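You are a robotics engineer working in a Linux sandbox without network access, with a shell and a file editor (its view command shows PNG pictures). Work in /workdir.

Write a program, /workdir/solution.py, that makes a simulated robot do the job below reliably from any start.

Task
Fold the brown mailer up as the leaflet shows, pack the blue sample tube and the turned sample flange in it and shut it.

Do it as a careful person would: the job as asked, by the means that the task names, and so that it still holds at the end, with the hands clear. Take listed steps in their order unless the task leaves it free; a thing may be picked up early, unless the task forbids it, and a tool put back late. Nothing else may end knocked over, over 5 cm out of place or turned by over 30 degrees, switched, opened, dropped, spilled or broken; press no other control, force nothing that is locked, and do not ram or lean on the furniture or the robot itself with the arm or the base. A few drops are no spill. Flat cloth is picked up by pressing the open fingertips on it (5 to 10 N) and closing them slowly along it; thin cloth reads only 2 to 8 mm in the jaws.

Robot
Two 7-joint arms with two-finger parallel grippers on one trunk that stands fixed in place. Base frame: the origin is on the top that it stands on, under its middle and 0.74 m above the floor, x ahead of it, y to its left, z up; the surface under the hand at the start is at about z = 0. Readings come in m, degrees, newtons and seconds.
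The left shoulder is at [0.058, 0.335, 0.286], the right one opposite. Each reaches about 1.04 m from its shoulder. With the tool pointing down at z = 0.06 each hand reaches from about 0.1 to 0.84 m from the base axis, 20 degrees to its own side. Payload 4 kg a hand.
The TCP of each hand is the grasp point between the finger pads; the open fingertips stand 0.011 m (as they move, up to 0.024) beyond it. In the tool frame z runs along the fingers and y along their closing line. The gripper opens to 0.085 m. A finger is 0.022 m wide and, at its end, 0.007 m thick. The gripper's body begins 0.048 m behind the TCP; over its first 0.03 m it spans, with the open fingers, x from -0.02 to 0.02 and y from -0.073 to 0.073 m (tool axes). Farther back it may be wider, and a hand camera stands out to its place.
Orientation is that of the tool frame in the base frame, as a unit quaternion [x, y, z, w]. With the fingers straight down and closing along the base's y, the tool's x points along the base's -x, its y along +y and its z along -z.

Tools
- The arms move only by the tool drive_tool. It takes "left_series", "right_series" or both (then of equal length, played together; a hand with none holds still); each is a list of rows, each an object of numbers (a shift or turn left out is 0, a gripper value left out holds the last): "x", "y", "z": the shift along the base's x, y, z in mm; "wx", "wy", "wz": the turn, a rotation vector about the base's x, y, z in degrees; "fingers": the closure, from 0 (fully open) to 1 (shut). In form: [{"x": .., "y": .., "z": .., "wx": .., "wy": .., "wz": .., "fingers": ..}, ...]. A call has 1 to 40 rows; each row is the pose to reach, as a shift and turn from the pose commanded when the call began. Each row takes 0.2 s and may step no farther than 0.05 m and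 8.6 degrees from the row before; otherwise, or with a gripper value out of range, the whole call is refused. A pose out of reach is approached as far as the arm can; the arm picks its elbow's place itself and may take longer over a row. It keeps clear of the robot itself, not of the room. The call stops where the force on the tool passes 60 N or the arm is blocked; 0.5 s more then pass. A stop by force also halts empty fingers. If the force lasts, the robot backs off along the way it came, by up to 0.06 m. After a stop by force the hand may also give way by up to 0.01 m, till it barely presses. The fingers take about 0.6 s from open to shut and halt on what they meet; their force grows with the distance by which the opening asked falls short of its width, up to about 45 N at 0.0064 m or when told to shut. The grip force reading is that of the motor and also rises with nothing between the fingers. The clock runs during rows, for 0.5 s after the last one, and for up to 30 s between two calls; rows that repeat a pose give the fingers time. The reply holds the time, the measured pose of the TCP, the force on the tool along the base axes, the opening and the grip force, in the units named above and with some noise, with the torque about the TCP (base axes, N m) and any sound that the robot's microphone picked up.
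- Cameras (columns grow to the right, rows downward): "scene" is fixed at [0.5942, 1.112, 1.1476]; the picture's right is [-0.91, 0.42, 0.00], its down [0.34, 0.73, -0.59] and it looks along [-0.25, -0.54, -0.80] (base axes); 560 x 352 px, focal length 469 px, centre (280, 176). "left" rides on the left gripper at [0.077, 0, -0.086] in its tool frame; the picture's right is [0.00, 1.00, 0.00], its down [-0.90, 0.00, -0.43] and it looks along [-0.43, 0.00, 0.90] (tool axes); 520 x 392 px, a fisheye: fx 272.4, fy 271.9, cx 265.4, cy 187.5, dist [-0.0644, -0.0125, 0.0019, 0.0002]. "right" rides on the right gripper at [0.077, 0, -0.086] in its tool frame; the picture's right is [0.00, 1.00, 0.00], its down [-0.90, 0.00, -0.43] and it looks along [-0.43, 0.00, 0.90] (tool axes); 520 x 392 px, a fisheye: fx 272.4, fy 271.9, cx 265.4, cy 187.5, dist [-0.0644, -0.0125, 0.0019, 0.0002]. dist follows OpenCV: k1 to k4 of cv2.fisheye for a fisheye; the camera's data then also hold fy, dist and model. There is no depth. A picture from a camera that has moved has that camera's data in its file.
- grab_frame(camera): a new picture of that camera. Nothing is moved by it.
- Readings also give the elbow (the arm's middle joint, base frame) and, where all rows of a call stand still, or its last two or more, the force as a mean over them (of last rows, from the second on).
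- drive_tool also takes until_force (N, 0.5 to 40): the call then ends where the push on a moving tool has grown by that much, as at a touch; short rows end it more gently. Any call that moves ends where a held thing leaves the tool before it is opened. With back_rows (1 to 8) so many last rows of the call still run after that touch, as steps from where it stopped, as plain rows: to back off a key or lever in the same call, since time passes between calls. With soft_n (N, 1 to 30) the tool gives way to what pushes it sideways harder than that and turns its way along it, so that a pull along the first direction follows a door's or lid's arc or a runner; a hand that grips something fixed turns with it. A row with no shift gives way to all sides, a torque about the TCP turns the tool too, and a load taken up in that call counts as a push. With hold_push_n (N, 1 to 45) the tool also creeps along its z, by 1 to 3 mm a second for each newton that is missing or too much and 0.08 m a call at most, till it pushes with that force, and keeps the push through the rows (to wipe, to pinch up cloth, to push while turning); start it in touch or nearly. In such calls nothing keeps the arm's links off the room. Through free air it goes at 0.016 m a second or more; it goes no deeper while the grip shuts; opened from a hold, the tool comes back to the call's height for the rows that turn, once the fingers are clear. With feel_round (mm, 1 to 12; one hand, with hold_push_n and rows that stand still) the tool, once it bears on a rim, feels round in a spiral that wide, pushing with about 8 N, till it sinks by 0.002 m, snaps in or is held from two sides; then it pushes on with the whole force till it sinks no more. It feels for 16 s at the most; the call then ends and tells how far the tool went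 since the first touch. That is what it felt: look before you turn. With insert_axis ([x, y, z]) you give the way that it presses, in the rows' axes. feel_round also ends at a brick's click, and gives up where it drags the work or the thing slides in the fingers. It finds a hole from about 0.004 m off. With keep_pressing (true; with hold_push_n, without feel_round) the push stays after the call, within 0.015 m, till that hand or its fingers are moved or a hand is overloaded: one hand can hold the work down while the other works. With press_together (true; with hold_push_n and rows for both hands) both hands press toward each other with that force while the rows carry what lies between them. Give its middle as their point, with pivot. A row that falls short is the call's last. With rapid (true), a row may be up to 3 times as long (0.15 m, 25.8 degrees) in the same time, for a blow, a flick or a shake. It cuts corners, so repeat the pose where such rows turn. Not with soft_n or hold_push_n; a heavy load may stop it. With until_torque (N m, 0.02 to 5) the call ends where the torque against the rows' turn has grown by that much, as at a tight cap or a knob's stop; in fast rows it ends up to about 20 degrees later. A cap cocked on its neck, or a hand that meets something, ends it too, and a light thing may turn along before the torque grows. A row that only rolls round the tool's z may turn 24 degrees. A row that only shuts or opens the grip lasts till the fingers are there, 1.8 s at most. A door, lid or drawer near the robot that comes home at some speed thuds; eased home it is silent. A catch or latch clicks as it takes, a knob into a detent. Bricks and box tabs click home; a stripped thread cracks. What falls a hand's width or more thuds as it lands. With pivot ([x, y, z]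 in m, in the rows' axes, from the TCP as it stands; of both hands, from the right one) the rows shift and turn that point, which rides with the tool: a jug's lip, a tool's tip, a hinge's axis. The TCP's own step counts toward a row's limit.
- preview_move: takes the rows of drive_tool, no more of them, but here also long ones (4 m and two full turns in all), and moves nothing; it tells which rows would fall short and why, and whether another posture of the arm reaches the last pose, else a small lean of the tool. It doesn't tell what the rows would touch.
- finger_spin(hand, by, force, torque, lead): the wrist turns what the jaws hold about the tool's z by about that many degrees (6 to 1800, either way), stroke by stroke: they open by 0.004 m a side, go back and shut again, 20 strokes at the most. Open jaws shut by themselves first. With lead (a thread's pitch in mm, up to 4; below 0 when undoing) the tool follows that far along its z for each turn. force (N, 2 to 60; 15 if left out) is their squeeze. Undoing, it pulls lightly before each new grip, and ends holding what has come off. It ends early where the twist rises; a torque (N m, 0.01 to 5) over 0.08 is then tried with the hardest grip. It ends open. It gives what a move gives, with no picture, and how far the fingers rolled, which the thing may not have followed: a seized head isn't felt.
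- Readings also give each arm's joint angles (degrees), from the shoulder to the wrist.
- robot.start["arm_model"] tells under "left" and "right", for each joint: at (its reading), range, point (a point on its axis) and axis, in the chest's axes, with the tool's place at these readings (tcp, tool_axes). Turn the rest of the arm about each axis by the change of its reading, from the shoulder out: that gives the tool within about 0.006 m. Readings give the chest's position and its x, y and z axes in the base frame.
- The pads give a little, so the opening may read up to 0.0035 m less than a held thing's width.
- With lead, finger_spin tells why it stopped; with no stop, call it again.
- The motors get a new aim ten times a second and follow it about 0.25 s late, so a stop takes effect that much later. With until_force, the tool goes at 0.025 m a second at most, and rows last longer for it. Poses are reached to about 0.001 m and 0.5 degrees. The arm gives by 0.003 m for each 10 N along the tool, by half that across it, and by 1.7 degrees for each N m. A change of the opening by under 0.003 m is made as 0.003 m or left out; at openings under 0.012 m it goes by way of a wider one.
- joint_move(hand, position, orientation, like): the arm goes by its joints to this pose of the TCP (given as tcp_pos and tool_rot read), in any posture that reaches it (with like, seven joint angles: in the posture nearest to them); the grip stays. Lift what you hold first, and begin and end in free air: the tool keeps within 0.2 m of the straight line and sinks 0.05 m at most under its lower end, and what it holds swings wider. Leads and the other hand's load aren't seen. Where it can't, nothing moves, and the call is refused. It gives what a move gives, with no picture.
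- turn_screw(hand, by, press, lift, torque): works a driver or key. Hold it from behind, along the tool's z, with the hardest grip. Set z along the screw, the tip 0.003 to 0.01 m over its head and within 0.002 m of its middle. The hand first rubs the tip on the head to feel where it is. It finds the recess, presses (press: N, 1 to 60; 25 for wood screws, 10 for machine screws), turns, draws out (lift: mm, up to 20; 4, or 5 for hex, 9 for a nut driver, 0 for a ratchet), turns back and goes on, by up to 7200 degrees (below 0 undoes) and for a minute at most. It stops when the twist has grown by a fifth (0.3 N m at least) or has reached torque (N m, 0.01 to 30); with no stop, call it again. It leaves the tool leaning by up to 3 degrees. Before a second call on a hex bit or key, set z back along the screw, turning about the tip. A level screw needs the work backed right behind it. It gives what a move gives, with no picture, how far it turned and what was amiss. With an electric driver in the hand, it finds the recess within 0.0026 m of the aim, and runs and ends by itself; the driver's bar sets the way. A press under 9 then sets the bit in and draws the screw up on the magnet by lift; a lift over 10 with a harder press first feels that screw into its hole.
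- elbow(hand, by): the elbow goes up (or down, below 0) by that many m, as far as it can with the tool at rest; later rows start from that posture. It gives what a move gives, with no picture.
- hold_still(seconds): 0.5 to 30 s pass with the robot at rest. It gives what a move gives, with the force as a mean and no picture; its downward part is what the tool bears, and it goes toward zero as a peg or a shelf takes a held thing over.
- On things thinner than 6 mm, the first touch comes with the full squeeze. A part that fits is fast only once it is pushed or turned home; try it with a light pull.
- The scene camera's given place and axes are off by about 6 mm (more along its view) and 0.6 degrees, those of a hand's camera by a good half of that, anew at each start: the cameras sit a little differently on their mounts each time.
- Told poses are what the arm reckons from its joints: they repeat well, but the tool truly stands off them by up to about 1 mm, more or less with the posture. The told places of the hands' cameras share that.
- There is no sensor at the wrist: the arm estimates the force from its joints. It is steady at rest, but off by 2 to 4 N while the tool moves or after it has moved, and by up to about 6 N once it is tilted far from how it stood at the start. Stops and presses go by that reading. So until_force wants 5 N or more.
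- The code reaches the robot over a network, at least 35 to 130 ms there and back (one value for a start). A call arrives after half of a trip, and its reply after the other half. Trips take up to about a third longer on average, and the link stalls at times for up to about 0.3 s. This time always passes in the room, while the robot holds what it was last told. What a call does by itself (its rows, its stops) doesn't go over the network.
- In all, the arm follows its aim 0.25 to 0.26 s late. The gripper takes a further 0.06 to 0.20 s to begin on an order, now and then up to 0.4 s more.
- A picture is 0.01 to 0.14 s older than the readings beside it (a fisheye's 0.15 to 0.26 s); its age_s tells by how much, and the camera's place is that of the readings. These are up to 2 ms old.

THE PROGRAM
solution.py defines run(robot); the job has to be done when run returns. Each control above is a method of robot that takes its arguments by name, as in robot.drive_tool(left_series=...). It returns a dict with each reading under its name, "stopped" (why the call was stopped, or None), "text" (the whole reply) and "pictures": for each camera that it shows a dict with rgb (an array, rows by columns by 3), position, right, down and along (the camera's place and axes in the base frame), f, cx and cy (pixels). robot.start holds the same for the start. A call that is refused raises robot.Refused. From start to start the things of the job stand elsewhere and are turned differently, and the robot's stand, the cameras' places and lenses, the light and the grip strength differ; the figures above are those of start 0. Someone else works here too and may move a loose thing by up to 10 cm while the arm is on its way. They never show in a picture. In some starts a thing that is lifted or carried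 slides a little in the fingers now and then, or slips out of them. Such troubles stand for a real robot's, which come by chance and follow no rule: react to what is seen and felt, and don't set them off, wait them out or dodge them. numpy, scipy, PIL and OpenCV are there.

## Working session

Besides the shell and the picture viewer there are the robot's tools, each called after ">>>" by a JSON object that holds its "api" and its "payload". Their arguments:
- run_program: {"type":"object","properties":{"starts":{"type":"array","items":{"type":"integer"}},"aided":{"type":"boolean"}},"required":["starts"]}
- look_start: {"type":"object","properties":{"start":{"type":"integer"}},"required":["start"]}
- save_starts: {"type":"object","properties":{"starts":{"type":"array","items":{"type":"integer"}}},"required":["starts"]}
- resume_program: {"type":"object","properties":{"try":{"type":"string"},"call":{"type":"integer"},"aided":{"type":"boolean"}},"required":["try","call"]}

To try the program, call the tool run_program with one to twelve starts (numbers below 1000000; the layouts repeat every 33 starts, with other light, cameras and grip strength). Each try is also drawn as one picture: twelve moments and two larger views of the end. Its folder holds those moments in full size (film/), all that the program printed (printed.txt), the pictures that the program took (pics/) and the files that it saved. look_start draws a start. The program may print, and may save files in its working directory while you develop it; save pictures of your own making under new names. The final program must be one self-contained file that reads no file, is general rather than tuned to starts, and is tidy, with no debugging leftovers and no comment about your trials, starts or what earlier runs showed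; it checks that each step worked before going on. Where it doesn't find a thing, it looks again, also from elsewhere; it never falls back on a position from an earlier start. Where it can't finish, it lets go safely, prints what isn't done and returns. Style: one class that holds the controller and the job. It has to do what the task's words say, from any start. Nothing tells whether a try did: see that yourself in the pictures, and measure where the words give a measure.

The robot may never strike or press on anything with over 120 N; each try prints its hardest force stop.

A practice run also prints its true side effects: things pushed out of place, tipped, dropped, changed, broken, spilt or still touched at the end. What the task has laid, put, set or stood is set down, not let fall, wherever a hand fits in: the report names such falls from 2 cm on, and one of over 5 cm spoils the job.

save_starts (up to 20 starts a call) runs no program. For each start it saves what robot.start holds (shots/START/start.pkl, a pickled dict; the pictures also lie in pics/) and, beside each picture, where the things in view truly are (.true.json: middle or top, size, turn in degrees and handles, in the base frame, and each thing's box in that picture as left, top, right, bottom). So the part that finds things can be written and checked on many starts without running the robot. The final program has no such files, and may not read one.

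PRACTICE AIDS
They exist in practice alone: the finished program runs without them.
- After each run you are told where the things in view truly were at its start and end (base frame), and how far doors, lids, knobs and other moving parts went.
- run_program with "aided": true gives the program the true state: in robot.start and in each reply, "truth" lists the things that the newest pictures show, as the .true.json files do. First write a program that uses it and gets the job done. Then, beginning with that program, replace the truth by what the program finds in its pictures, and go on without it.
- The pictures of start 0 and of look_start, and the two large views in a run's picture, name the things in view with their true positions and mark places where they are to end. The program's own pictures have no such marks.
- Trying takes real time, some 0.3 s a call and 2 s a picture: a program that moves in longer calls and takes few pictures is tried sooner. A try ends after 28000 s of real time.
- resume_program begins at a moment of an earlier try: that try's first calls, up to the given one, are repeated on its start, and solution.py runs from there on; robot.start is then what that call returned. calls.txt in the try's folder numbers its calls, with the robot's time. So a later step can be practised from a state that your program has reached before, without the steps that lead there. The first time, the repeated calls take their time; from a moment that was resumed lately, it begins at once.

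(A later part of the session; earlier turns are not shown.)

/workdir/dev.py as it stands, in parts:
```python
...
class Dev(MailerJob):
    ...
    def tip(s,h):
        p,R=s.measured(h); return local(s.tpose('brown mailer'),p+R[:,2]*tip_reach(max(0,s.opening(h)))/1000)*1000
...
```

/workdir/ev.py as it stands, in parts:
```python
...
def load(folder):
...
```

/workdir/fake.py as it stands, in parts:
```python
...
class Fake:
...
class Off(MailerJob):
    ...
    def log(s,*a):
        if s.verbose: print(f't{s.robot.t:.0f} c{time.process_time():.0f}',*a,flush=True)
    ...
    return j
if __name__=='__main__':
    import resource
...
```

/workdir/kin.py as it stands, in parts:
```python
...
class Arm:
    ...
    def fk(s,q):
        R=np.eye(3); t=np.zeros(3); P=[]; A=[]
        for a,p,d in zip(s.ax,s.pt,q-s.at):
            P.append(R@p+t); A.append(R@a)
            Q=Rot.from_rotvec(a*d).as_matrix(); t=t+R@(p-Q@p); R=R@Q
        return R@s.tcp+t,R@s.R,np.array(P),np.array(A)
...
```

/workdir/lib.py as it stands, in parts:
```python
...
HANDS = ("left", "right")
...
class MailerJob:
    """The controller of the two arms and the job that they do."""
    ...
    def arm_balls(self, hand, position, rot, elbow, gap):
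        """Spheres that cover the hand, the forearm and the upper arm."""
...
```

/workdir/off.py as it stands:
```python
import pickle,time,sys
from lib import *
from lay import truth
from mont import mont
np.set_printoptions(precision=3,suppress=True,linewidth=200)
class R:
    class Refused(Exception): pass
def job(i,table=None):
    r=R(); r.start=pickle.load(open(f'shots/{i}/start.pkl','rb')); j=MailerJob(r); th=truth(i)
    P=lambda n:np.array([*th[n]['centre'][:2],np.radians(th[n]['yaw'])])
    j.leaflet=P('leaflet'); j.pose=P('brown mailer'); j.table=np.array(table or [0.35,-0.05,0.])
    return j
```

>>> {"api": "run_program", "payload": {"starts": [13,28,31,17,1,10,23], "aided": true}}

```text
start 13: the program ran to its end; ended at 1820 s after 1033 calls; force stops 0; side effects: none; picture: runs/065_start13/film.png
truly, at the start (base frame, m): brown mailer middle [0.119, 0.164, 0.002], turned 21.0 degrees; blue sample tube middle [0.281, 0.425, 0.01], turned 76.0 degrees; brown mailer inside top [0.118, 0.168, 0.003], turned 21.0 degrees; turned sample flange middle [0.003, -0.095, 0.009], turned 21.0 degrees; tape measure middle [0.49, 0.76, 0.033], turned -120.0 degrees; brown mailer right front ear middle [0.269, 0.125, 0.002], turned to -0.0 degrees (shut 90.0, open 0.0); leaflet middle [0.528, 0.255, 0.133], turned -91.0 degrees; brown mailer right inner wall middle [0.31, 0.236, 0.002], turned to 0.0 degrees (shut 90.0, open 0.0); brown mailer right wall top middle [0.278, 0.224, 0.002], turned to 0.0 degrees (shut 90.0, open 0.0); brown mailer right outer wall middle [0.246, 0.212, 0.002], turned to -0.0 degrees (shut 90.0, open 0.0); brown mailer front wall middle [0.151, 0.079, 0.002], turned to 0.0 degrees (shut 90.0, open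 0.0); brown mailer right back ear middle [0.206, 0.292, 0.002], turned to 0.0 degrees (shut 90.0, open 0.0); brown mailer right lid wing middle [0.164, 0.373, 0.002], turned to 0.0 degrees (shut 90.0, open 0.0)
truly, at the end (base frame, m): brown mailer middle [0.281, 0.023, 0.002], turned -27.0 degrees; blue sample tube middle [0.316, 0.025, 0.013], turned -173.0 degrees; brown mailer inside top [0.283, 0.026, 0.003], turned -27.0 degrees; turned sample flange middle [0.262, 0.045, 0.023], turned -37.0 degrees; brown mailer tuck flap middle [0.331, 0.119, 0.186], turned to 58.9 degrees (shut 90.0, open 0.0); brown mailer left lid wing middle [0.226, 0.132, 0.126], turned to 73.2 degrees (shut 90.0, open 0.0); brown mailer lid middle [0.322, 0.103, 0.113], turned to -32.3 degrees (shut 90.0, open 0.0); brown mailer right lid wing middle [0.397, 0.042, 0.126], turned to 83.6 degrees (shut 90.0, open 0.0); brown mailer right wall top middle [0.37, -0.023, 0.065], turned to 84.4 degrees (shut 90.0, open 0.0); brown mailer left wall top middle [0.192, 0.069, 0.065], turned to 91.0 degrees (shut 90.0, open 0.0); brown mailer back wall middle [0.308, 0.075, 0.033], turned to 89.7 degrees (shut 90.0, open 0.0); leaflet middle [0.528, 0.255, 0.133], turned -91.0 degrees; brown mailer right outer wall middle [0.373, -0.025, 0.033], turned to 89.6 degrees (shut 90.0, open 0.0); brown mailer right inner wall middle [0.366, -0.022, 0.034], turned to 94.9 degrees (shut 90.0, open 0.0); brown mailer left inner wall middle [0.195, 0.067, 0.033], turned to 88.4 degrees (shut 90.0, open 0.0); brown mailer left outer wall middle [0.189, 0.07, 0.033], turned to 89.6 degrees (shut 90.0, open 0.0)
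truly, parts that move: brown mailer right front ear turns from 90 (shut) to 0 (open) degrees: -0 at the start, -23.3 to 143.6 on the way, 89.5 at the end; brown mailer right inner wall turns from 90 (shut) to 0 (open) degrees: 0 at the start, 0 to 108.5 on the way, 94.9 at the end; brown mailer right wall top turns from 90 (shut) to 0 (open) degrees: 0 at the start, 0 to 98.5 on the way, 84.4 at the end; brown mailer right outer wall turns from 90 (shut) to 0 (open) degrees: -0 at the start, -0.1 to 90.5 on the way, 89.6 at the end; brown mailer front wall turns from 90 (shut) to 0 (open) degrees: 0 at the start, 0 to 144.7 on the way, 89.3 at the end; brown mailer right back ear turns from 90 (shut) to 0 (open) degrees: 0 at the start, -31.7 to 142.4 on the way, 89.5 at the end; brown mailer right lid wing turns from 90 (shut) to 0 (open) degrees: 0 at the start, 0 to 143.3 on the way, 83.6 at the end; brown mailer tuck flap turns from 90 (shut) to 0 (open) degrees: -0 at the start, -32.5 to 102 on the way, 58.9 at the end

start 28: the program ran to its end; ended at 1389 s after 819 calls; force stops 1, the hardest at 60 N; side effects: none; picture: runs/065_start28/film.png
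truly, at the start (base frame, m): brown mailer middle [0.208, 0.189, 0.002], turned -59.0 degrees; blue sample tube middle [0.325, 0.513, 0.01], turned 155.0 degrees; brown mailer inside top [0.212, 0.191, 0.003], turned -59.0 degrees; turned sample flange middle [0.0, 0.175, 0.009], turned 178.0 degrees; brown mailer right inner wall middle [0.313, 0.014, 0.002], turned to 0.0 degrees (shut 90.0, open 0.0); brown mailer right back ear middle [0.349, 0.127, 0.002], turned to 0.0 degrees (shut 90.0, open 0.0); brown mailer right wall top middle [0.295, 0.043, 0.002], turned to 0.0 degrees (shut 90.0, open 0.0); leaflet middle [0.585, 0.055, 0.133], turned -137.0 degrees; brown mailer right outer wall middle [0.277, 0.073, 0.002], turned to -0.0 degrees (shut 90.0, open 0.0); brown mailer right lid wing middle [0.422, 0.182, 0.002], turned to 0.0 degrees (shut 90.0, open 0.0); brown mailer right front ear middle [0.196, 0.035, 0.002], turned to -0.0 degrees (shut 90.0, open 0.0); brown mailer back wall middle [0.286, 0.236, 0.002], turned to -0.0 degrees (shut 90.0, open 0.0); brown mailer lid middle [0.362, 0.281, 0.002], turned to -0.0 degrees (shut 90.0, open 0.0); brown mailer front wall middle [0.131, 0.143, 0.002], turned to 0.0 degrees (shut 90.0, open 0.0); brown mailer tuck flap middle [0.436, 0.325, 0.002], turned to -0.0 degrees (shut 90.0, open 0.0); brown mailer left lid wing middle [0.304, 0.381, 0.002], turned to 0.0 degrees (shut 90.0, open 0.0)
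truly, at the end (base frame, m): brown mailer left wall top middle [0.277, 0.211, 0.065], turned to 82.4 degrees (shut 90.0, open 0.0); brown mailer left lid wing middle [0.279, 0.203, 0.039], turned to 89.1 degrees (shut 90.0, open 0.0); brown mailer lid middle [0.294, 0.112, 0.062], turned to 91.2 degrees (shut 90.0, open 0.0); brown mailer left inner wall middle [0.277, 0.207, 0.034], turned to 96.9 degrees (shut 90.0, open 0.0); brown mailer left outer wall middle [0.276, 0.214, 0.033], turned to 89.6 degrees (shut 90.0, open 0.0); brown mailer back wall middle [0.351, 0.122, 0.033], turned to 91.1 degrees (shut 90.0, open 0.0); brown mailer tuck flap middle [0.238, 0.102, 0.032], turned to 88.4 degrees (shut 90.0, open 0.0); brown mailer front wall middle [0.235, 0.102, 0.033], turned to 89.3 degrees (shut 90.0, open 0.0); brown mailer right wall top middle [0.311, 0.013, 0.065], turned to 90.6 degrees (shut 90.0, open 0.0); brown mailer right lid wing middle [0.31, 0.021, 0.039], turned to 89.0 degrees (shut 90.0, open 0.0); brown mailer right outer wall middle [0.312, 0.01, 0.033], turned to 89.6 degrees (shut 90.0, open 0.0); brown mailer right inner wall middle [0.31, 0.017, 0.033], turned to 88.8 degrees (shut 90.0, open 0.0); leaflet middle [0.585, 0.055, 0.133], turned -137.0 degrees
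truly, parts that move: brown mailer right inner wall turns from 90 (shut) to 0 (open) degrees: 0 at the start, 0 to 110.1 on the way, 88.8 at the end; brown mailer right back ear turns from 90 (shut) to 0 (open) degrees: 0 at the start, -32.7 to 142.8 on the way, 89.5 at the end; brown mailer right wall top turns from 90 (shut) to 0 (open) degrees: 0 at the start, 0 to 98.9 on the way, 90.6 at the end; brown mailer right outer wall turns from 90 (shut) to 0 (open) degrees: -0 at the start, -0 to 90.5 on the way, 89.6 at the end; brown mailer right lid wing turns from 90 (shut) to 0 (open) degrees: 0 at the start, 0 to 146.8 on the way, 89 at the end; brown mailer right front ear turns from 90 (shut) to 0 (open) degrees: -0 at the start, -43.9 to 144.7 on the way, 89.5 at the end; brown mailer back wall turns from 90 (shut) to 0 (open) degrees: -0 at the start, -0 to 148.2 on the way, 91.1 at the end; brown mailer lid turns from 90 (shut) to 0 (open) degrees: -0 at the start, -63.9 to 91.2 on the way, 91.2 at the end
The tuck flap is not folded yet.

start 31: the program ran to its end; ended at 1327 s after 755 calls; force stops 0; side effects: none; picture: runs/065_start31/film.png
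truly, at the start (base frame, m): brown mailer middle [0.232, 0.458, 0.002], turned -149.0 degrees; blue sample tube middle [0.561, 0.532, 0.01], turned -94.0 degrees; brown mailer inside top [0.234, 0.454, 0.003], turned -149.0 degrees; turned sample flange middle [0.138, 0.047, 0.009], turned -74.0 degrees; leaflet middle [0.495, 0.041, 0.133], turned -132.0 degrees; brown mailer left inner wall middle [0.407, 0.563, 0.002], turned to 0.0 degrees (shut 90.0, open 0.0); brown mailer left wall top middle [0.378, 0.545, 0.002], turned to 0.0 degrees (shut 90.0, open 0.0); brown mailer left outer wall middle [0.348, 0.527, 0.002], turned to -0.0 degrees (shut 90.0, open 0.0); brown mailer left front ear middle [0.295, 0.599, 0.002], turned to -0.0 degrees (shut 90.0, open 0.0); brown mailer left back ear middle [0.386, 0.446, 0.002], turned to 0.0 degrees (shut 90.0, open 0.0); brown mailer front wall middle [0.186, 0.535, 0.002], turned to 0.0 degrees (shut 90.0, open 0.0); brown mailer tuck flap middle [0.368, 0.231, 0.002], turned to -0.0 degrees (shut 90.0, open 0.0); brown mailer left lid wing middle [0.424, 0.363, 0.002], turned to 0.0 degrees (shut 90.0, open 0.0); brown mailer back wall middle [0.279, 0.38, 0.002], turned to -0.0 degrees (shut 90.0, open 0.0); brown mailer right lid wing middle [0.226, 0.244, 0.002], turned to 0.0 degrees (shut 90.0, open 0.0); brown mailer lid middle [0.324, 0.304, 0.002], turned to -0.0 degrees (shut 90.0, open 0.0)
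truly, at the end (base frame, m): brown mailer middle [0.207, 0.23, 0.002], turned 179.0 degrees; blue sample tube middle [0.561, 0.532, 0.01], turned -94.0 degrees; brown mailer inside top [0.207, 0.226, 0.003], turned 179.0 degrees; turned sample flange middle [0.138, 0.047, 0.009], turned -74.0 degrees; brown mailer tuck flap middle [0.204, 0.108, 0.192], turned to -0.2 degrees (shut 90.0, open 0.0); brown mailer lid middle [0.205, 0.146, 0.116], turned to -27.4 degrees (shut 90.0, open 0.0); brown mailer right lid wing middle [0.089, 0.148, 0.116], turned to -1.3 degrees (shut 90.0, open 0.0); brown mailer left lid wing middle [0.32, 0.143, 0.117], turned to 0.3 degrees (shut 90.0, open 0.0); brown mailer right wall top middle [0.107, 0.233, 0.064], turned to 93.5 degrees (shut 90.0, open 0.0); brown mailer back wall middle [0.205, 0.172, 0.033], turned to 90.7 degrees (shut 90.0, open 0.0); brown mailer left wall top middle [0.307, 0.228, 0.064], turned to 91.7 degrees (shut 90.0, open 0.0); brown mailer right inner wall middle [0.11, 0.233, 0.033], turned to 85.8 degrees (shut 90.0, open 0.0); brown mailer right outer wall middle [0.103, 0.233, 0.033], turned to 89.6 degrees (shut 90.0, open 0.0); brown mailer front wall middle [0.208, 0.289, 0.033], turned to 89.5 degrees (shut 90.0, open 0.0); brown mailer left inner wall middle [0.303, 0.228, 0.033], turned to 87.6 degrees (shut 90.0, open 0.0); brown mailer left outer wall middle [0.31, 0.228, 0.033], turned to 89.6 degrees (shut 90.0, open 0.0)
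truly, parts that move: brown mailer left inner wall turns from 90 (shut) to 0 (open) degrees: 0 at the start, 0 to 108.6 on the way, 87.6 at the end; brown mailer left wall top turns from 90 (shut) to 0 (open) degrees: 0 at the start, 0 to 98 on the way, 91.7 at the end; brown mailer left outer wall turns from 90 (shut) to 0 (open) degrees: -0 at the start, -0.1 to 90.5 on the way, 89.6 at the end; brown mailer left front ear turns from 90 (shut) to 0 (open) degrees: -0 at the start, -49.2 to 144.2 on the way, 89.5 at the end; brown mailer left back ear turns from 90 (shut) to 0 (open) degrees: 0 at the start, -39.7 to 142.3 on the way, 89.5 at the end; brown mailer front wall turns from 90 (shut) to 0 (open) degrees: 0 at the start, 0 to 152.3 on the way, 89.5 at the end; brown mailer tuck flap turns from 90 (shut) to 0 (open) degrees: -0 at the start, -32.7 to 63.8 on the way, -0.2 at the end; brown mailer left lid wing turns from 90 (shut) to 0 (open) degrees: 0 at the start, 0 to 0.5 on the way, 0.3 at the end
The front wall is not folded yet.
The wing+ is not folded yet.
The wing+ is not folded yet.
The wing+ is not folded yet.
The wing+ is not folded yet.
The wing+ is not folded yet.

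start 17: the program ran to its end; ended at 286 s after 142 calls; force stops 0; side effects: none; picture: runs/065_start17/film.png
truly, at the start (base frame, m): brown mailer middle [0.184, -0.016, 0.002], turned -19.0 degrees; blue sample tube middle [0.191, 0.37, 0.01], turned -133.0 degrees; brown mailer inside top [0.185, -0.012, 0.003], turned -19.0 degrees; turned sample flange middle [0.009, -0.243, 0.009], turned 75.0 degrees; leaflet middle [0.554, -0.062, 0.133], turned -101.0 degrees; brown mailer right lid wing middle [0.352, 0.116, 0.002], turned to 0.0 degrees (shut 90.0, open 0.0); brown mailer right inner wall middle [0.376, -0.084, 0.002], turned to 0.0 degrees (shut 90.0, open 0.0); brown mailer tuck flap middle [0.271, 0.234, 0.002], turned to -0.0 degrees (shut 90.0, open 0.0); brown mailer right wall top middle [0.344, -0.072, 0.002], turned to 0.0 degrees (shut 90.0, open 0.0); brown mailer lid middle [0.243, 0.153, 0.002], turned to -0.0 degrees (shut 90.0, open 0.0); brown mailer right back ear middle [0.332, 0.026, 0.002], turned to 0.0 degrees (shut 90.0, open 0.0); brown mailer right front ear middle [0.273, -0.142, 0.002], turned to -0.0 degrees (shut 90.0, open 0.0); brown mailer right outer wall middle [0.311, -0.061, 0.002], turned to -0.0 degrees (shut 90.0, open 0.0); brown mailer back wall middle [0.214, 0.069, 0.002], turned to -0.0 degrees (shut 90.0, open 0.0); brown mailer left lid wing middle [0.134, 0.192, 0.002], turned to 0.0 degrees (shut 90.0, open 0.0); brown mailer left back ear middle [0.094, 0.11, 0.002], turned to 0.0 degrees (shut 90.0, open 0.0)
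truly, at the end (base frame, m): brown mailer middle [0.207, -0.017, 0.002], turned 45.0 degrees; brown mailer inside top [0.204, -0.014, 0.003], turned 45.0 degrees; turned sample flange middle [-0.006, -0.308, 0.009], turned 76.0 degrees; brown mailer left front ear middle [0.167, -0.153, 0.031], turned to -15.0 degrees (shut 90.0, open 0.0); brown mailer left wall top middle [0.087, -0.137, 0.002], turned to 0.0 degrees (shut 90.0, open 0.0); brown mailer left outer wall middle [0.112, -0.113, 0.002], turned to 0.0 degrees (shut 90.0, open 0.0); brown mailer left inner wall middle [0.063, -0.162, 0.002], turned to 0.0 degrees (shut 90.0, open 0.0); brown mailer front wall middle [0.25, -0.059, 0.033], turned to 87.1 degrees (shut 90.0, open 0.0); brown mailer left back ear middle [0.055, -0.043, 0.002], turned to 0.0 degrees (shut 90.0, open 0.0); leaflet middle [0.554, -0.062, 0.133], turned -101.0 degrees; brown mailer right front ear middle [0.343, 0.025, 0.031], turned to -15.0 degrees (shut 90.0, open 0.0); brown mailer back wall middle [0.143, 0.047, 0.002], turned to 0.0 degrees (shut 90.0, open 0.0); brown mailer left lid wing middle [-0.002, 0.028, 0.002], turned to 0.0 degrees (shut 90.0, open 0.0); brown mailer lid middle [0.08, 0.11, 0.002], turned to 0.0 degrees (shut 90.0, open 0.0); brown mailer right outer wall middle [0.302, 0.079, 0.002], turned to 0.0 degrees (shut 90.0, open 0.0); brown mailer right wall top middle [0.327, 0.104, 0.002], turned to -0.0 degrees (shut 90.0, open 0.0)
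truly, parts that move: brown mailer right lid wing turns from 90 (shut) to 0 (open) degrees: 0 at the start, 0 to 0 on the way, 0 at the end; brown mailer right inner wall turns from 90 (shut) to 0 (open) degrees: 0 at the start, 0 to 0 on the way, 0 at the end; brown mailer tuck flap turns from 90 (shut) to 0 (open) degrees: -0 at the start, -0.1 to -0 on the way, -0.1 at the end; brown mailer right wall top turns from 90 (shut) to 0 (open) degrees: 0 at the start, 0 to 0 on the way, -0 at the end; brown mailer lid turns from 90 (shut) to 0 (open) degrees: -0 at the start, -0 to -0 on the way, 0 at the end; brown mailer right back ear turns from 90 (shut) to 0 (open) degrees: 0 at the start, 0 to 0.2 on the way, 0.2 at the end; brown mailer right front ear turns from 90 (shut) to 0 (open) degrees: -0 at the start, -33.5 to -0 on the way, -15 at the end; brown mailer right outer wall turns from 90 (shut) to 0 (open) degrees: -0 at the start, -0 to 0.1 on the way, 0 at the end

start 1: the program ran to its end; ended at 1453 s after 845 calls; force stops 1, the hardest at 60 N; side effects: none; picture: runs/065_start1/film.png
truly, at the start (base frame, m): brown mailer middle [0.127, -0.152, 0.002], turned -93.0 degrees; blue sample tube middle [0.146, 0.229, 0.01], turned -54.0 degrees; brown mailer inside top [0.131, -0.152, 0.003], turned -93.0 degrees; turned sample flange middle [0.251, -0.355, 0.009], turned 55.0 degrees; leaflet middle [0.565, -0.238, 0.133], turned -98.0 degrees; brown mailer tuck flap middle [0.391, -0.166, 0.002], turned to -0.0 degrees (shut 90.0, open 0.0); brown mailer left lid wing middle [0.313, -0.046, 0.002], turned to 0.0 degrees (shut 90.0, open 0.0); brown mailer lid middle [0.306, -0.161, 0.002], turned to -0.0 degrees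 (shut 90.0, open 0.0); brown mailer left back ear middle [0.222, -0.03, 0.002], turned to 0.0 degrees (shut 90.0, open 0.0); brown mailer back wall middle [0.217, -0.157, 0.002], turned to -0.0 degrees (shut 90.0, open 0.0); brown mailer right lid wing middle [0.301, -0.276, 0.002], turned to 0.0 degrees (shut 90.0, open 0.0); brown mailer right back ear middle [0.209, -0.282, 0.002], turned to 0.0 degrees (shut 90.0, open 0.0)
truly, at the end (base frame, m): brown mailer left wall top middle [0.455, 0.149, 0.065], turned to 80.8 degrees (shut 90.0, open 0.0); brown mailer left lid wing middle [0.452, 0.156, 0.039], turned to 89.1 degrees (shut 90.0, open 0.0); brown mailer lid middle [0.413, 0.24, 0.062], turned to 91.1 degrees (shut 90.0, open 0.0); brown mailer left inner wall middle [0.454, 0.153, 0.035], turned to 98.5 degrees (shut 90.0, open 0.0); brown mailer right wall top middle [0.372, 0.332, 0.064], turned to 91.0 degrees (shut 90.0, open 0.0); brown mailer left outer wall middle [0.457, 0.146, 0.033], turned to 89.6 degrees (shut 90.0, open 0.0); brown mailer back wall middle [0.361, 0.216, 0.033], turned to 91.1 degrees (shut 90.0, open 0.0); brown mailer right lid wing middle [0.375, 0.324, 0.039], turned to 89.0 degrees (shut 90.0, open 0.0); brown mailer right inner wall middle [0.374, 0.328, 0.033], turned to 88.3 degrees (shut 90.0, open 0.0); brown mailer right outer wall middle [0.371, 0.335, 0.033], turned to 89.6 degrees (shut 90.0, open 0.0); brown mailer front wall middle [0.468, 0.265, 0.033], turned to 89.2 degrees (shut 90.0, open 0.0); brown mailer tuck flap middle [0.465, 0.264, 0.032], turned to 88.5 degrees (shut 90.0, open 0.0); tape measure middle [0.54, 0.41, 0.033], turned -120.0 degrees; leaflet middle [0.565, -0.238, 0.133], turned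 -98.0 degrees
truly, parts that move: brown mailer tuck flap turns from 90 (shut) to 0 (open) degrees: -0 at the start, -32.9 to 106.7 on the way, 88.5 at the end; brown mailer left lid wing turns from 90 (shut) to 0 (open) degrees: 0 at the start, -0.4 to 142.8 on the way, 89.1 at the end; brown mailer lid turns from 90 (shut) to 0 (open) degrees: -0 at the start, -62.7 to 91.1 on the way, 91.1 at the end; brown mailer left back ear turns from 90 (shut) to 0 (open) degrees: 0 at the start, -33.4 to 141.1 on the way, 89.5 at the end; brown mailer back wall turns from 90 (shut) to 0 (open) degrees: -0 at the start, -0.1 to 148.3 on the way, 91.1 at the end; brown mailer right lid wing turns from 90 (shut) to 0 (open) degrees: 0 at the start, 0 to 144.6 on the way, 89 at the end; brown mailer right back ear turns from 90 (shut) to 0 (open) degrees: 0 at the start, -33.4 to 143.5 on the way, 89.5 at the end; brown mailer right inner wall turns from 90 (shut) to 0 (open) degrees: 0 at the start, -0.1 to 110.6 on the way, 88.3 at the end
The back wall is not folded yet.

start 10: the program ran to its end; ended at 1399 s after 854 calls; force stops 0; side effects: none; picture: runs/065_start10/film.png
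truly, at the start (base frame, m): brown mailer middle [0.31, 0.385, 0.002], turned -156.0 degrees; blue sample tube middle [0.544, 0.576, 0.01], turned -81.0 degrees; brown mailer inside top [0.311, 0.382, 0.003], turned -156.0 degrees; turned sample flange middle [0.223, 0.1, 0.009], turned 7.0 degrees; brown mailer left front ear middle [0.389, 0.518, 0.002], turned to -0.0 degrees (shut 90.0, open 0.0); brown mailer left wall top middle [0.465, 0.454, 0.002], turned to 0.0 degrees (shut 90.0, open 0.0); brown mailer left inner wall middle [0.496, 0.468, 0.002], turned to 0.0 degrees (shut 90.0, open 0.0); brown mailer left outer wall middle [0.433, 0.44, 0.002], turned to -0.0 degrees (shut 90.0, open 0.0); brown mailer tuck flap middle [0.417, 0.143, 0.002], turned to -0.0 degrees (shut 90.0, open 0.0); brown mailer right lid wing middle [0.277, 0.174, 0.002], turned to 0.0 degrees (shut 90.0, open 0.0); brown mailer left back ear middle [0.461, 0.355, 0.002], turned to 0.0 degrees (shut 90.0, open 0.0); brown mailer lid middle [0.382, 0.221, 0.002], turned to -0.0 degrees (shut 90.0, open 0.0); brown mailer front wall middle [0.273, 0.468, 0.002], turned to 0.0 degrees (shut 90.0, open 0.0); leaflet middle [0.638, 0.164, 0.133], turned -120.0 degrees; brown mailer right back ear middle [0.23, 0.253, 0.002], turned to 0.0 degrees (shut 90.0, open 0.0); brown mailer left lid wing middle [0.488, 0.268, 0.002], turned to 0.0 degrees (shut 90.0, open 0.0)
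truly, at the end (base frame, m): brown mailer middle [0.41, 0.258, 0.002], turned 73.0 degrees; blue sample tube middle [0.719, 0.602, 0.01], turned 150.0 degrees; brown mailer inside top [0.407, 0.259, 0.003], turned 73.0 degrees; turned sample flange middle [0.223, 0.1, 0.009], turned 7.0 degrees; brown mailer left inner wall middle [0.378, 0.148, 0.067], turned to 71.6 degrees (shut 90.0, open 0.0); brown mailer tuck flap middle [0.273, 0.299, 0.185], turned to 0.5 degrees (shut 90.0, open 0.0); brown mailer left lid wing middle [0.283, 0.176, 0.113], turned to 0.3 degrees (shut 90.0, open 0.0); brown mailer left wall top middle [0.369, 0.12, 0.053], turned to 38.9 degrees (shut 90.0, open 0.0); brown mailer left front ear middle [0.415, 0.151, 0.033], turned to 85.3 degrees (shut 90.0, open 0.0); brown mailer left outer wall middle [0.375, 0.139, 0.026], turned to 49.5 degrees (shut 90.0, open 0.0); brown mailer left back ear middle [0.346, 0.17, 0.035], turned to 83.4 degrees (shut 90.0, open 0.0); brown mailer lid middle [0.316, 0.286, 0.113], turned to -24.8 degrees (shut 90.0, open 0.0); brown mailer front wall middle [0.469, 0.241, 0.033], turned to 86.7 degrees (shut 90.0, open 0.0); leaflet middle [0.638, 0.164, 0.133], turned -120.0 degrees; brown mailer back wall middle [0.35, 0.276, 0.033], turned to 82.4 degrees (shut 90.0, open 0.0); brown mailer right front ear middle [0.473, 0.346, 0.033], turned to 85.0 degrees (shut 90.0, open 0.0)
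truly, parts that move: brown mailer left front ear turns from 90 (shut) to 0 (open) degrees: -0 at the start, -45.8 to 146 on the way, 85.3 at the end; brown mailer left wall top turns from 90 (shut) to 0 (open) degrees: 0 at the start, -0.1 to 69.6 on the way, 38.9 at the end; brown mailer left inner wall turns from 90 (shut) to 0 (open) degrees: 0 at the start, -0.1 to 121.7 on the way, 71.6 at the end; brown mailer left outer wall turns from 90 (shut) to 0 (open) degrees: -0 at the start, -0.1 to 90.7 on the way, 49.5 at the end; brown mailer tuck flap turns from 90 (shut) to 0 (open) degrees: -0 at the start, -32.8 to 63.5 on the way, 0.5 at the end; brown mailer right lid wing turns from 90 (shut) to 0 (open) degrees: 0 at the start, 0 to 0.4 on the way, 0.3 at the end; brown mailer left back ear turns from 90 (shut) to 0 (open) degrees: 0 at the start, -33.8 to 142.5 on the way, 83.4 at the end; brown mailer lid turns from 90 (shut) to 0 (open) degrees: -0 at the start, -50.7 to 8.8 on the way, -24.8 at the end
The front wall is not folded yet.
The front wall is not folded yet.
The front wall is not folded yet.
The side wall- is not folded yet.
The side wall- is not folded yet.
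The inner wall- is not folded yet.
The inner wall- is not folded yet.
The inner wall- is not folded yet.
The inner wall- is not folded yet.
The inner wall- is not folded yet.

start 23: the program ran to its end; ended at 832 s after 458 calls; force stops 0; side effects: none; picture: runs/065_start23/film.png
truly, at the start (base frame, m): brown mailer middle [0.105, 0.158, 0.002], turned 27.0 degrees; blue sample tube middle [0.175, 0.589, 0.01], turned -112.0 degrees; brown mailer inside top [0.103, 0.162, 0.003], turned 27.0 degrees; turned sample flange middle [0.102, -0.082, 0.009], turned 90.0 degrees; leaflet middle [0.485, 0.178, 0.133], turned -85.0 degrees; brown mailer right front ear middle [0.258, 0.137, 0.002], turned to -0.0 degrees (shut 90.0, open 0.0); brown mailer front wall middle [0.147, 0.078, 0.002], turned to 0.0 degrees (shut 90.0, open 0.0); brown mailer right wall top middle [0.256, 0.237, 0.002], turned to 0.0 degrees (shut 90.0, open 0.0); brown mailer right inner wall middle [0.286, 0.252, 0.002], turned to 0.0 degrees (shut 90.0, open 0.0); brown mailer right outer wall middle [0.225, 0.22, 0.002], turned to -0.0 degrees (shut 90.0, open 0.0); tape measure middle [0.489, 0.86, 0.033], turned -120.0 degrees; brown mailer right back ear middle [0.176, 0.296, 0.002], turned to 0.0 degrees (shut 90.0, open 0.0); brown mailer left front ear middle [0.034, 0.021, 0.002], turned to -0.0 degrees (shut 90.0, open 0.0)
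truly, at the end (base frame, m): brown mailer middle [0.332, -0.25, 0.002], turned -48.0 degrees; blue sample tube middle [0.175, 0.589, 0.01], turned -112.0 degrees; brown mailer inside top [0.335, -0.248, 0.003], turned -48.0 degrees; turned sample flange middle [0.306, 0.502, 0.009], turned 87.0 degrees; brown mailer tuck flap middle [0.462, -0.135, 0.167], turned to 0.5 degrees (shut 90.0, open 0.0); brown mailer right front ear middle [0.363, -0.389, 0.031], turned to -19.1 degrees (shut 90.0, open 0.0); brown mailer left lid wing middle [0.343, -0.086, 0.105], turned to 0.4 degrees (shut 90.0, open 0.0); brown mailer front wall middle [0.287, -0.29, 0.033], turned to 88.0 degrees (shut 90.0, open 0.0); brown mailer lid middle [0.419, -0.173, 0.104], turned to -24.2 degrees (shut 90.0, open 0.0); brown mailer right outer wall middle [0.421, -0.351, 0.002], turned to 0.3 degrees (shut 90.0, open 0.0); brown mailer right wall top middle [0.444, -0.378, 0.002], turned to -0.2 degrees (shut 90.0, open 0.0); brown mailer right inner wall middle [0.467, -0.403, 0.002], turned to -0.2 degrees (shut 90.0, open 0.0); brown mailer right lid wing middle [0.496, -0.259, 0.105], turned to 0.5 degrees (shut 90.0, open 0.0); brown mailer right back ear middle [0.47, -0.295, 0.028], turned to -13.5 degrees (shut 90.0, open 0.0); brown mailer left back ear middle [0.304, -0.107, 0.028], turned to -13.5 degrees (shut 90.0, open 0.0); brown mailer back wall middle [0.383, -0.205, 0.032], turned to 72.0 degrees (shut 90.0, open 0.0)
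truly, parts that move: brown mailer right front ear turns from 90 (shut) to 0 (open) degrees: -0 at the start, -41 to 0.3 on the way, -19.1 at the end; brown mailer front wall turns from 90 (shut) to 0 (open) degrees: 0 at the start, 0 to 150.1 on the way, 88 at the end; brown mailer right wall top turns from 90 (shut) to 0 (open) degrees: 0 at the start, -0.2 to 0.9 on the way, -0.2 at the end; brown mailer right inner wall turns from 90 (shut) to 0 (open) degrees: 0 at the start, -0.2 to 0.1 on the way, -0.2 at the end; brown mailer right outer wall turns from 90 (shut) to 0 (open) degrees: -0 at the start, -0 to 1.5 on the way, 0.3 at the end; brown mailer right back ear turns from 90 (shut) to 0 (open) degrees: 0 at the start, -29.7 to 0.3 on the way, -13.5 at the end; brown mailer left front ear turns from 90 (shut) to 0 (open) degrees: -0 at the start, -41 to -0 on the way, -19.1 at the end; brown mailer back wall turns from 90 (shut) to 0 (open) degrees: -0 at the start, -0.2 to 147.5 on the way, 72 at the end
The front ear+ is not folded yet.
The front ear+ is not folded yet.
The front ear+ is not folded yet.
The front ear+ is not folded yet.
The front ear+ is not folded yet.
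```

```bash
cd /workdir; grep RESULT /tmp/fake_all.txt | cut -c1-110 | grep -v ' OK '; grep -c RESULT /tmp/fake_all.txt; S(){ grep -v ' k[0-9]' runs/065_start$1/steps.txt | cut -c1-135; }; S 17; echo; S 13 | tail -12; echo; S 31 | tail -7; echo; S 23 | tail -6
```

```text
0
30 t59   refind tube [0.19  0.368 0.86 ] err -1,-2,2
33 t64   refind flange [ 0.009 -0.244  0.002] err 0,-1,0
33 t64 push right 0,304,0 5 [ 0.169 -0.092 -0.218]
48 t119   at 1,-1,-1  | err -1,1,0  sh0.99 v17-19
48 t119 push left 204,-65,0 12 [ 0.194 -0.004  0.447]
63 t155   at -20,7,-3  | err 2,1,1  sh0.98 v21-23
63 t155 push right 204,-65,0 8 [0.159 0.053 0.836]
75 t178   at -15,5,-2  | err -1,1,1  sh1.00 v25-27
75 t178 rub right 0,45,3 5 [ 0.196 -0.004  0.815]
88 t196   at -1,-16,-2  | err -1,1,0  sh0.99 v29-31
88 t196 FRONT WALL left [ 0.206 -0.016  0.789] slack 0.021 k 30,-142,30 hold 0,15,3 0,97,-26 0,-26,-97
123 t252   at 0,-2,0 f=87 fe-=-15 fe+=-15 | err 0,1,0  sh0.99 v34-37
123 t252 transfer flange left -64,0,-77 [ 0.009 -0.244  1.049] [0.059 0.559 0.   ]
139 t280   refind flange [-0.004 -0.307  1.049] err 2,1,0
139 t280 TROUBLE the flange is not in the fingers None
140 t281 TROUBLE no hand can take the flange out of the way None
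141 t284 TROUBLE no hand can take the flange out of the way None
142 t286 TROUBLE no hand can take the flange out of the way None
142 t286 TROUBLE no hand can take the flange out of the way None
142 t286 TROUBLE no hand can take the flange out of the way None
142 t286 TROUBLE no hand can take the flange out of the way None
142 t286 TROUBLE no hand can take the flange out of the way None
142 t286 TROUBLE no hand can take the flange out of the way None
142 t286 TROUBLE no hand can take the flange out of the way None
142 t286 TROUBLE no hand can take the flange out of the way None
142 t286 TROUBLE no hand can take the flange out of the way None
142 t286 TROUBLE no hand can take the flange out of the way None
142 t286 TROUBLE no hand can take the flange out of the way None
142 t286 TROUBLE no hand can take the flange out of the way None
142 t286 TROUBLE no hand can take the flange out of the way None
142 t286 TROUBLE no hand can take the flange out of the way None
142 t286 TROUBLE no hand can take the flange out of the way None
142 t286 TROUBLE no hand can take the flange out of the way None
142 t286 TROUBLE no hand can take the flange out of the way None
142 t286 TROUBLE no hand can take the flange out of the way None
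142 t286 TROUBLE no hand can take the flange out of the way None
142 t286 TROUBLE no hand can take the flange out of the way None
142 t286 TROUBLE no hand can take the flange out of the way None
142 t286 TROUBLE no hand can take the flange out of the way None
142 t286 TROUBLE no hand can take the flange out of the way None
142 t286 TROUBLE no hand can take the flange out of the way None
142 t286 TROUBLE no hand can take the flange out of the way None
142 t286 FAILED the mailer cannot be brought to where its handle can be folded [0.207 -0.017 0.002 45.0 t0] f=87 fe-=-15 fe+=-15 o-=0 t

948 t1675 TROUBLE the flange is not to be found None
954 t1686   at 1,1,0  | err 0,1,0  sh0.92 v205-207
954 t1686 transfer flange left -21,0,-98 [0.266 0.235 0.   ] [ 0.262  0.039 -2.047]
974 t1723 TROUBLE the flange is not to be found None
979 t1729   at 0,-1,0  | err -1,-1,0  sh0.93 v217-219
979 t1729 transfer flange left -21,0,-98 [0.266 0.235 0.   ] [ 0.262  0.041 -2.044]
1002 t1774 TROUBLE the flange is not to be found None
1008 t1779   at 1,1,0  | err -1,1,0  sh0.92 v229-231
1008 t1779 transfer flange left -21,0,-98 [0.266 0.235 0.   ] [ 0.261  0.039 -2.05 ]
1027 t1814 TROUBLE the flange is not to be found None
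1032 t1818   at 1,-1,0  | err 0,-1,0  sh0.93 v241-243
1032 t1818 FAILED the flange cannot be put into the mailer [0.281 0.023 0.002 -27.0 t0] f=89 b=90 lid=-32 tuck=59 fe-=90 fe+=90 be-=90 

708 t1233 WING+ left [ 0.249  0.265 -2.267] slack 0.017 k 164,133,153 hold 0,110,155 -100,0,0 0,-50,-87
713 t1243 TROUBLE no free way for the left hand None
722 t1259   at -1,-2,0  | err 1,-1,0  sh0.94 v141-144
722 t1259 WING+ left [ 0.247  0.267 -2.268] slack 0.017 k 163,133,153 hold 0,110,155 -100,0,0 0,-49,-87
732 t1281 TROUBLE the left hand does not get where it is sent None
754 t1324   at 54,-7,-51  | err 1,0,-1  sh0.83 v146-152
754 t1324 FAILED the wing+ does not stay folded [0.207 0.230 0.002 179.0 t0] f=90 b=91 lid=-27 fe-=90 fe+=90 be-=90 be+=90 o-=90 t-=92 

427 t780 TROUBLE the mailer is not where it was None
438 t797   at -1,-1,0  | err 1,0,0  sh0.87 v119-122
438 t797 FRONT EAR+ right [ 0.333 -0.251 -0.848] slack 0.030 k 161,-124,69 hold -30,-60,34 -97,1,-26 26,3,-97
446 t812 TROUBLE the mailer is not where it was None
457 t829   at -1,0,1  | err 1,0,0  sh0.87 v125-128
457 t829 FAILED the front ear+ does not stay folded [0.332 -0.250 0.002 -48.0 t0] f=88 b=72 lid=-24 fe-=-19 fe+=-19 be-=-14 be+=-14 o-=
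```

```bash
cd /workdir && tail -5 /tmp/fake_all.txt | cut -c1-200; python - <<'E'
import pickle,glob,numpy as np
for s,name in ((17,'turned sample flange'),(13,'turned sample flange'),(13,'blue sample tube')):
    last=None
    for f in sorted(glob.glob(f'runs/065_start{s}/view*.pkl')):
        r=pickle.load(open(f,'rb')); t=r['truth'].get(name)
        if t and (last is None or np.abs(np.subtract(t['centre'],last)).max()>0.002): last=t['centre']; print(s,f[-11:],r['call'],r['tag'],name[-6:],last,t['yaw'],t.get('tilt'))
E
grep -A2 -E '^(12[6-9]|13[0-4]) ' runs/065_start17/log.txt | grep -v '^ *\[' | grep -v '^--' | cut -c1-130 | head -24; grep -v ' k[0-9]' runs/065_start13/steps.txt | cut -c1-135 | tail -32 | head -14
```

```text
    pixels = project(view, points)
  File "/workdir/lib.py", line 262, in project
    x, y, z = np.moveaxis((points - picture["position"]) @ picture["axes"], -1, 0)
                                    ~~~~~~~^^^^^^^^^^^^
KeyError: 'position'
17 view001.pkl 0 survey flange [0.009, -0.243, 0.009] 75.0 0
17 view039.pkl 135 refind flange flange [-0.006, -0.308, 0.009] 76.0 0
13 view001.pkl 0 survey flange [0.003, -0.095, 0.009] 21.0 0
13 view160.pkl 838 refind flange flange [0.176, -0.141, 0.009] 71.0 0
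13 view165.pkl 862 refind flange flange [0.262, 0.045, 0.023] -37.0 29
13 view001.pkl 0 survey e tube [0.281, 0.425, 0.01] 76.0 0
13 view017.pkl 52 refind tube e tube [0.267, 0.608, 0.01] 0.0 0
13 view151.pkl 792 refind tube e tube [0.298, -0.006, 0.013] -174.0 0
13 view156.pkl 813 locate 809  e tube [0.31, 0.019, 0.013] -175.0 0
13 view160.pkl 838 refind flange e tube [0.316, 0.025, 0.013] -173.0 0
126 elbow t260.5 [] stop=None
128 drive_tool t262.3 [('left_series', 5)] stop=None
    l tip -308,-22,51 z-62,-17,-77 F0,1,0 op74.5 ff0 q78,44,-6,115,-121,22,-25
129 drive_tool t264.2 [('left_series', 1)] stop=None
    l tip -308,-22,20 z-62,-17,-77 F1,1,0 op74.5 ff0 q82,48,-2,116,-126,27,-19
130 drive_tool t265.6 [('left_series', 4)] stop=None
    l tip -307,-22,9 z-62,-17,-77 F1,-2,1 op56.6 ff0 q81,49,-2,116,-127,28,-18
131 drive_tool t266.8 [('left_series', 1)] stop=None
    l tip -309,-22,9 z-62,-17,-77 F1,-1,0 op44.5 ff0 q81,48,-2,116,-127,28,-19
132 drive_tool t267.8 [('left_series', 2)] stop=None
    l tip -309,-22,20 z-62,-17,-77 F0,-1,0 op44.5 ff0 q80,47,-3,116,-125,26,-20
133 drive_tool t270.0 [('left_series', 8)] stop=None
    l tip -234,-2,113 z-62,-17,-77 F-2,0,0 op44.5 ff0 q66,30,-11,125,-102,22,-37
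134 drive_tool t272.3 [('left_series', 8)] stop=None
    l tip -237,7,129 z-55,1,-84 F0,0,0 op84.6 ff0 q70,30,-8,113,-54,30,-24
720 t1245 lead [ 0.266  0.008 -0.524]
738 t1276   at 2,0,0  | err -2,0,0  sh0.96 v141-143
738 t1276 TUCK FLAP left [ 0.267  0.008 -0.523] slack 0.030 k 0,158,243 hold 65,-60,34 88,2,-47 -47,3,-88
769 t1332   at 2,1,1 lid=-36 tuck=57 | err 0,0,0  sh0.93 v146-149
769 t1332 transfer tube left 0,0,-100 [0.271 0.606 0.   ] [ 0.293 -0.007  3.238]
792 t1374   refind tube [ 0.296 -0.007  3.251] err -2,-1,0
798 t1380   at 0,0,0  | err -1,-1,0  sh0.97 v152-154
798 t1380 transfer flange left -77,0,-64 [ 0.002 -0.095  5.404] [ 0.175 -0.141  0.   ]
808 t1410 TROUBLE the left hand does not get where it is sent None
816 t1422   at -1,28,-2 w-=73 | err -2,-1,0  sh0.97 v156-158
816 t1422 transfer flange left -77,0,-64 [ 0.002 -0.095  5.404] [ 0.175 -0.141  0.   ]
838 t1464   refind flange [ 0.176 -0.141  0.   ] err 0,0,0
843 t1470   at 6,-7,4  | err -1,-1,0  sh0.92 v161-163
843 t1470 transfer flange left 0,0,-100 [ 0.176 -0.141  0.   ] [ 0.262  0.041 -2.049]
```

```bash
cd /workdir && P(){ awk -v a=$2 -v b=$3 '/^[0-9]+ /{on=($1>=a&&$1<=b)} on' runs/065_start$1/log.txt | sed -E 's/^( +\[[^]]*\]).*/\1/; s/drive_tool//; s/stop=None//; s/_series//; s/ ff[0-9]+//' | tr -d '\n' | sed -E 's/([0-9]+ +(elbow |joint_move )?t[0-9]+\.)/\n\1/g; s/ +/ /g' | cut -c1-230; echo; }; P 13 799 809; P 31 723 734; grep -v ' k[0-9]' runs/065_start31/steps.txt | cut -c1-135 | grep -A8 'INNER WALL+' | head -10
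```

```text
799 t1392.7 [('right', 16)] r tip 332,-585,319 z0,0,-100 F-1,0,-2 op85.1 q-11,19,65,90,-17,82,-67 [0.269 0.007 0.002 -29.0 t0]
800 elbow t1395.5 [] [0.269 0.007 0.002 -29.0 t0]
801 t1399.3 [('left', 16)] l tip -184,-211,93 z-72,26,-65 F2,0,1 op74.3 q84,60,9,68,-29,99,-17 [0.269 0.007 0.002 -29.0 t0]
802 t1404.0 [('left', 1)] l tip -192,-215,89 z-71,28,-64 F3,0,1 op74.3 q56,97,-104,65,52,112,-84 [0.269 0.007 0.002 -29.0 t0]
804 t1405.6 [('left', 5)] l tip -191,-218,104 z-72,28,-64 F3,0,0 op74.3 q56,92,-97,64,45,109,-80 [0.269 0.007 0.002 -29.0 t0]
805 elbow t1406.5 [] [0.269 0.007 0.002 -29.0 t0]
806 t1407.9 [('left', 2)] l tip -188,-221,85 z-72,26,-64 F2,-1,0 op74.3 q58,101,-112,65,58,116,-87 [0.269 0.007 0.003 -30.0 t2]
807 t1408.7 [('left', 1)] l tip -188,-221,86 z-72,26,-64 F2,-1,0 op74.3 q58,101,-112,65,58,116,-87 [0.269 0.007 0.003 -30.0 t1]
808 t1409.5 [('left', 1)] l tip -188,-221,86 z-72,26,-64 F2,-1,0 op74.3 q58,101,-112,65,58,116,-87 [0.269 0.007 0.003 -30.0 t1]
809 t1410.5 [('left', 5)] l tip -177,-224,95 z-72,27,-64 F2,0,0 op74.3 q58,100,-112,62,58,118,-85 [0.269 0.007 0.002 -30.0 t0]


723 t1262.9 [('right', 10)] r tip 1,143,212 z0,-49,-87 F2,0,0 op70.4 q50,42,12,67,-37,79,19 [0.248 0.267 0.002 -130.0 t0]
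725 t1266.2 [('right', 2)] r tip 1,113,156 z0,-48,-87 F1,0,2 op70.4 q53,45,12,72,-40,71,21 [0.246 0.269 0.002 -130.0 t0]
726 t1267.0 [('right', 1)] r tip 1,113,156 z0,-48,-87 F1,0,2 op70.4 q53,45,12,72,-40,71,21 [0.246 0.269 0.002 -130.0 t0]
727 t1268.9 [('right', 7)] r tip 2,109,156 z0,-48,-87 F0,-1,-1 op2.8 q53,45,12,72,-39,72,21 [0.249 0.267 0.002 -130.0 t0]
728 t1274.2 [('left', 13)] l tip 79,-102,308 z9,-63,-77 F0,-1,3 op0.0 q6,3,-31,114,-2,103,34 r tip 1,108,156 z0,-48,-87 F0,-1,-1 op2.8 q53,45,12,72,-39,72,21 [0.249 0.266 0.002 -130.0 t0]
729 t1278.9 [('left', 13)] l tip 157,105,154 z-51,-40,-76 F1,-1,3 op0.0 q67,38,-7,93,16,88,52 r tip 1,108,156 z0,-48,-87 F-1,-1,0 op2.8 q53,45,12,72,-39,72,21 [0.249 0.266 0.002 -130.0 t0]
730 t1279.7 [('left', 1)] l tip 157,105,154 z-51,-39,-76 F1,-1,3 op0.0 q67,38,-7,93,16,88,52 r tip 1,108,156 z0,-48,-87 F-1,-1,0 op2.8 q53,45,12,72,-39,72,21 [0.249 0.266 0.002 -130.0 t0]
731 t1280.4 [('left', 1)] l tip 157,105,154 z-51,-39,-76 F1,-1,3 op0.0 q67,38,-7,93,16,88,52 r tip 1,108,156 z0,-48,-87 F-1,-1,0 op2.8 q53,45,12,72,-39,72,21 [0.249 0.266 0.002 -130.0 t0]
732 t1281.2 [('left', 1)] l tip 157,105,154 z-51,-39,-76 F1,-1,3 op0.0 q67,38,-7,93,16,88,52 r tip 1,108,156 z0,-48,-87 F-1,-1,0 op2.8 q53,45,12,72,-39,72,21 [0.249 0.266 0.002 -130.0 t0]
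733 t1282.0 [('left', 4)] l tip 157,105,154 z-51,-39,-76 F1,-1,3 op0.0 q67,38,-7,93,16,88,52 [0.249 0.266 0.002 -130.0 t0]
734 t1283.1 [('right', 1)] r tip 1,109,156 z0,-48,-87 F-1,-1,-1 op28.0 q53,45,12,72,-39,72,21 [0.249 0.266 0.002 -130.0 t0]

548 t947 INNER WALL+ left [ 0.4    0.329 -4.537] slack 0.024 k 242,-2,122 hold -65,-60,34 97,-1,26 26,3,-97
583 t1010    !! heard: click, click
600 t1036   at 1,-2,0 fe+=90 be+=90 o+=90 t+=94 i+=85 | err 0,0,0  sh0.92 v109-112
600 t1036 lead [ 0.25   0.264 -2.269]
615 t1066   at 1,0,0  | err 0,0,0  sh0.97 v114-116
615 t1066 WING+ left [ 0.249  0.263 -2.269] slack 0.017 k 163,133,153 hold 0,111,155 -100,0,0 0,-49,-87
621 t1078 TROUBLE no free way for the left hand None
630 t1092   at 0,-1,0  | err 1,0,0  sh0.93 v118-121
630 t1092 WING+ left [ 0.247  0.264 -2.273] slack 0.017 k 163,134,153 hold 0,111,155 -100,0,0 0,-49,-87
```

```bash
cd /workdir && sed -n '728,730p' runs/065_start31/calls.txt | cut -c1-250; cat kin.py | head -30; cat > t22.py <<'E'
from fake import *
import re,glob
def states(folder):
    i=int(folder.split('start')[1])%33; F=Fake(i); j=MailerJob(F); q={}; gap={}; n=0
    for line in open(folder+'/log.txt'):
        if line[0].isdigit(): n=int(line.split()[0])
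        m=re.match(r' +([lr]) tip.* op([-\d.]+) .* q(\S+)',line)
        if m: h=HANDS[m[1]=='r']; q[h]=np.radians([float(x) for x in m[3].split(',')]); gap[h]=max(0,min(85,float(m[2])))
        elif line.startswith('    [') and len(q)==2:
            B={}
            for h in HANDS:
                x,Q,P,A=F.arm[h].fk(q[h]); B[h]=j.arm_balls(h,x,Q,P[3],gap[h])
            (a,ra),(b,rb)=B.values(); D=np.linalg.norm(a[:,None]-b,axis=-1)-ra[:,None]-rb; k=np.unravel_index(D.argmin(),D.shape)
            yield n,D.min(),tuple(map(int,k))
if __name__=='__main__':
  for f in sorted(glob.glob('runs/058_*')+glob.glob('runs/065_*')):
    S=sorted(states(f),key=lambda s:s[1]); out=[]; seen=[]
    for n,d,k in S:
        if all(abs(n-m)>25 for m in seen) and len(seen)<4: seen.append(n); out.append(f'{n}:{d*1000:.0f}{k}')
    print(f[5:],' '.join(out).replace(', ',','))
E
OMP_NUM_THREADS=1 python t22.py
```

```text
728 1274.2 s drive_tool
729 1278.9 s drive_tool
730 1279.7 s drive_tool
import numpy as np
from scipy.spatial.transform import Rotation as Rot
class Arm:
    def __init__(s,model,chest):
        s.at=np.radians(model['at']); s.lim=np.radians(model['range'])
        s.pt=np.array(model['point'])+chest; s.ax=np.array(model['axis']); s.ax/=np.linalg.norm(s.ax,axis=1)[:,None]
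        s.tcp=np.array(model['tcp'])+chest; s.R=Rot.from_matrix(np.array(model['tool_axes']).T).as_matrix()
    def fk(s,q):
        R=np.eye(3); t=np.zeros(3); P=[]; A=[]
        for a,p,d in zip(s.ax,s.pt,q-s.at):
            P.append(R@p+t); A.append(R@a)
            Q=Rot.from_rotvec(a*d).as_matrix(); t=t+R@(p-Q@p); R=R@Q
        return R@s.tcp+t,R@s.R,np.array(P),np.array(A)
    def ik(s,p,R,q,it=100):
        q=np.array(q,float)
        for _ in range(it):
            x,Q,P,A=s.fk(q)
            e=np.r_[p-x,0.3*Rot.from_matrix(R@Q.T).as_rotvec()]
            J=np.r_[np.cross(A,x-P).T,0.3*A.T]
            Ji=J.T@np.linalg.inv(J@J.T+1e-4*np.eye(6))
            g=np.zeros(7); g[2]=-q[2]*0.3
            d=Ji@e+(np.eye(7)-Ji@J)@g
            q+=d*min(1,0.3/np.abs(d).max()); q[6]=(q[6]+np.pi)%(2*np.pi)-np.pi
            if np.abs(d).max()<1e-4: break
        return q,np.linalg.norm(e)
058_start0 758:19(23,13) 224:24(23,13) 261:24(23,13) 130:27(3,3)
058_start13 184:5(22,13) 268:28(10,0) 436:42(7,6) 552:44(13,11)
058_start17 704:7(16,20) 112:19(22,13) 230:25(10,0) 621:25(23,13)
058_start25 784:4(22,13) 405:21(22,13) 263:22(23,13) 58:22(9,7)
058_start28 103:6(23,13) 333:24(23,13) 181:29(0,10) 292:30(22,13)
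058_start31 320:16(23,13) 81:22(7,3) 121:25(23,13) 209:27(0,10)
058_start5 534:14(23,13) 200:24(0,10) 499:29(23,13) 300:29(23,13)
065_start1 195:24(3,6) 245:27(10,4) 831:31(14,7) 392:31(2,3)
065_start10 313:25(0,10) 475:26(3,6) 249:33(3,6) 80:38(23,13)
065_start13 153:5(22,13) 698:11(22,13) 230:26(0,10) 186:31(8,7)
065_start17 109:29(18,18) 141:37(13,16) 59:48(12,16) 17:54(3,0)
065_start23 300:15(0,10) 205:17(23,13) 257:28(8,7) 45:47(2,13)
065_start28 125:-14(23,17) 321:24(23,13) 194:27(10,4) 160:28(3,6)
065_start31 729:-26(13,22) 678:-16(13,22) 638:-14(13,22) 343:10(23,13)
```

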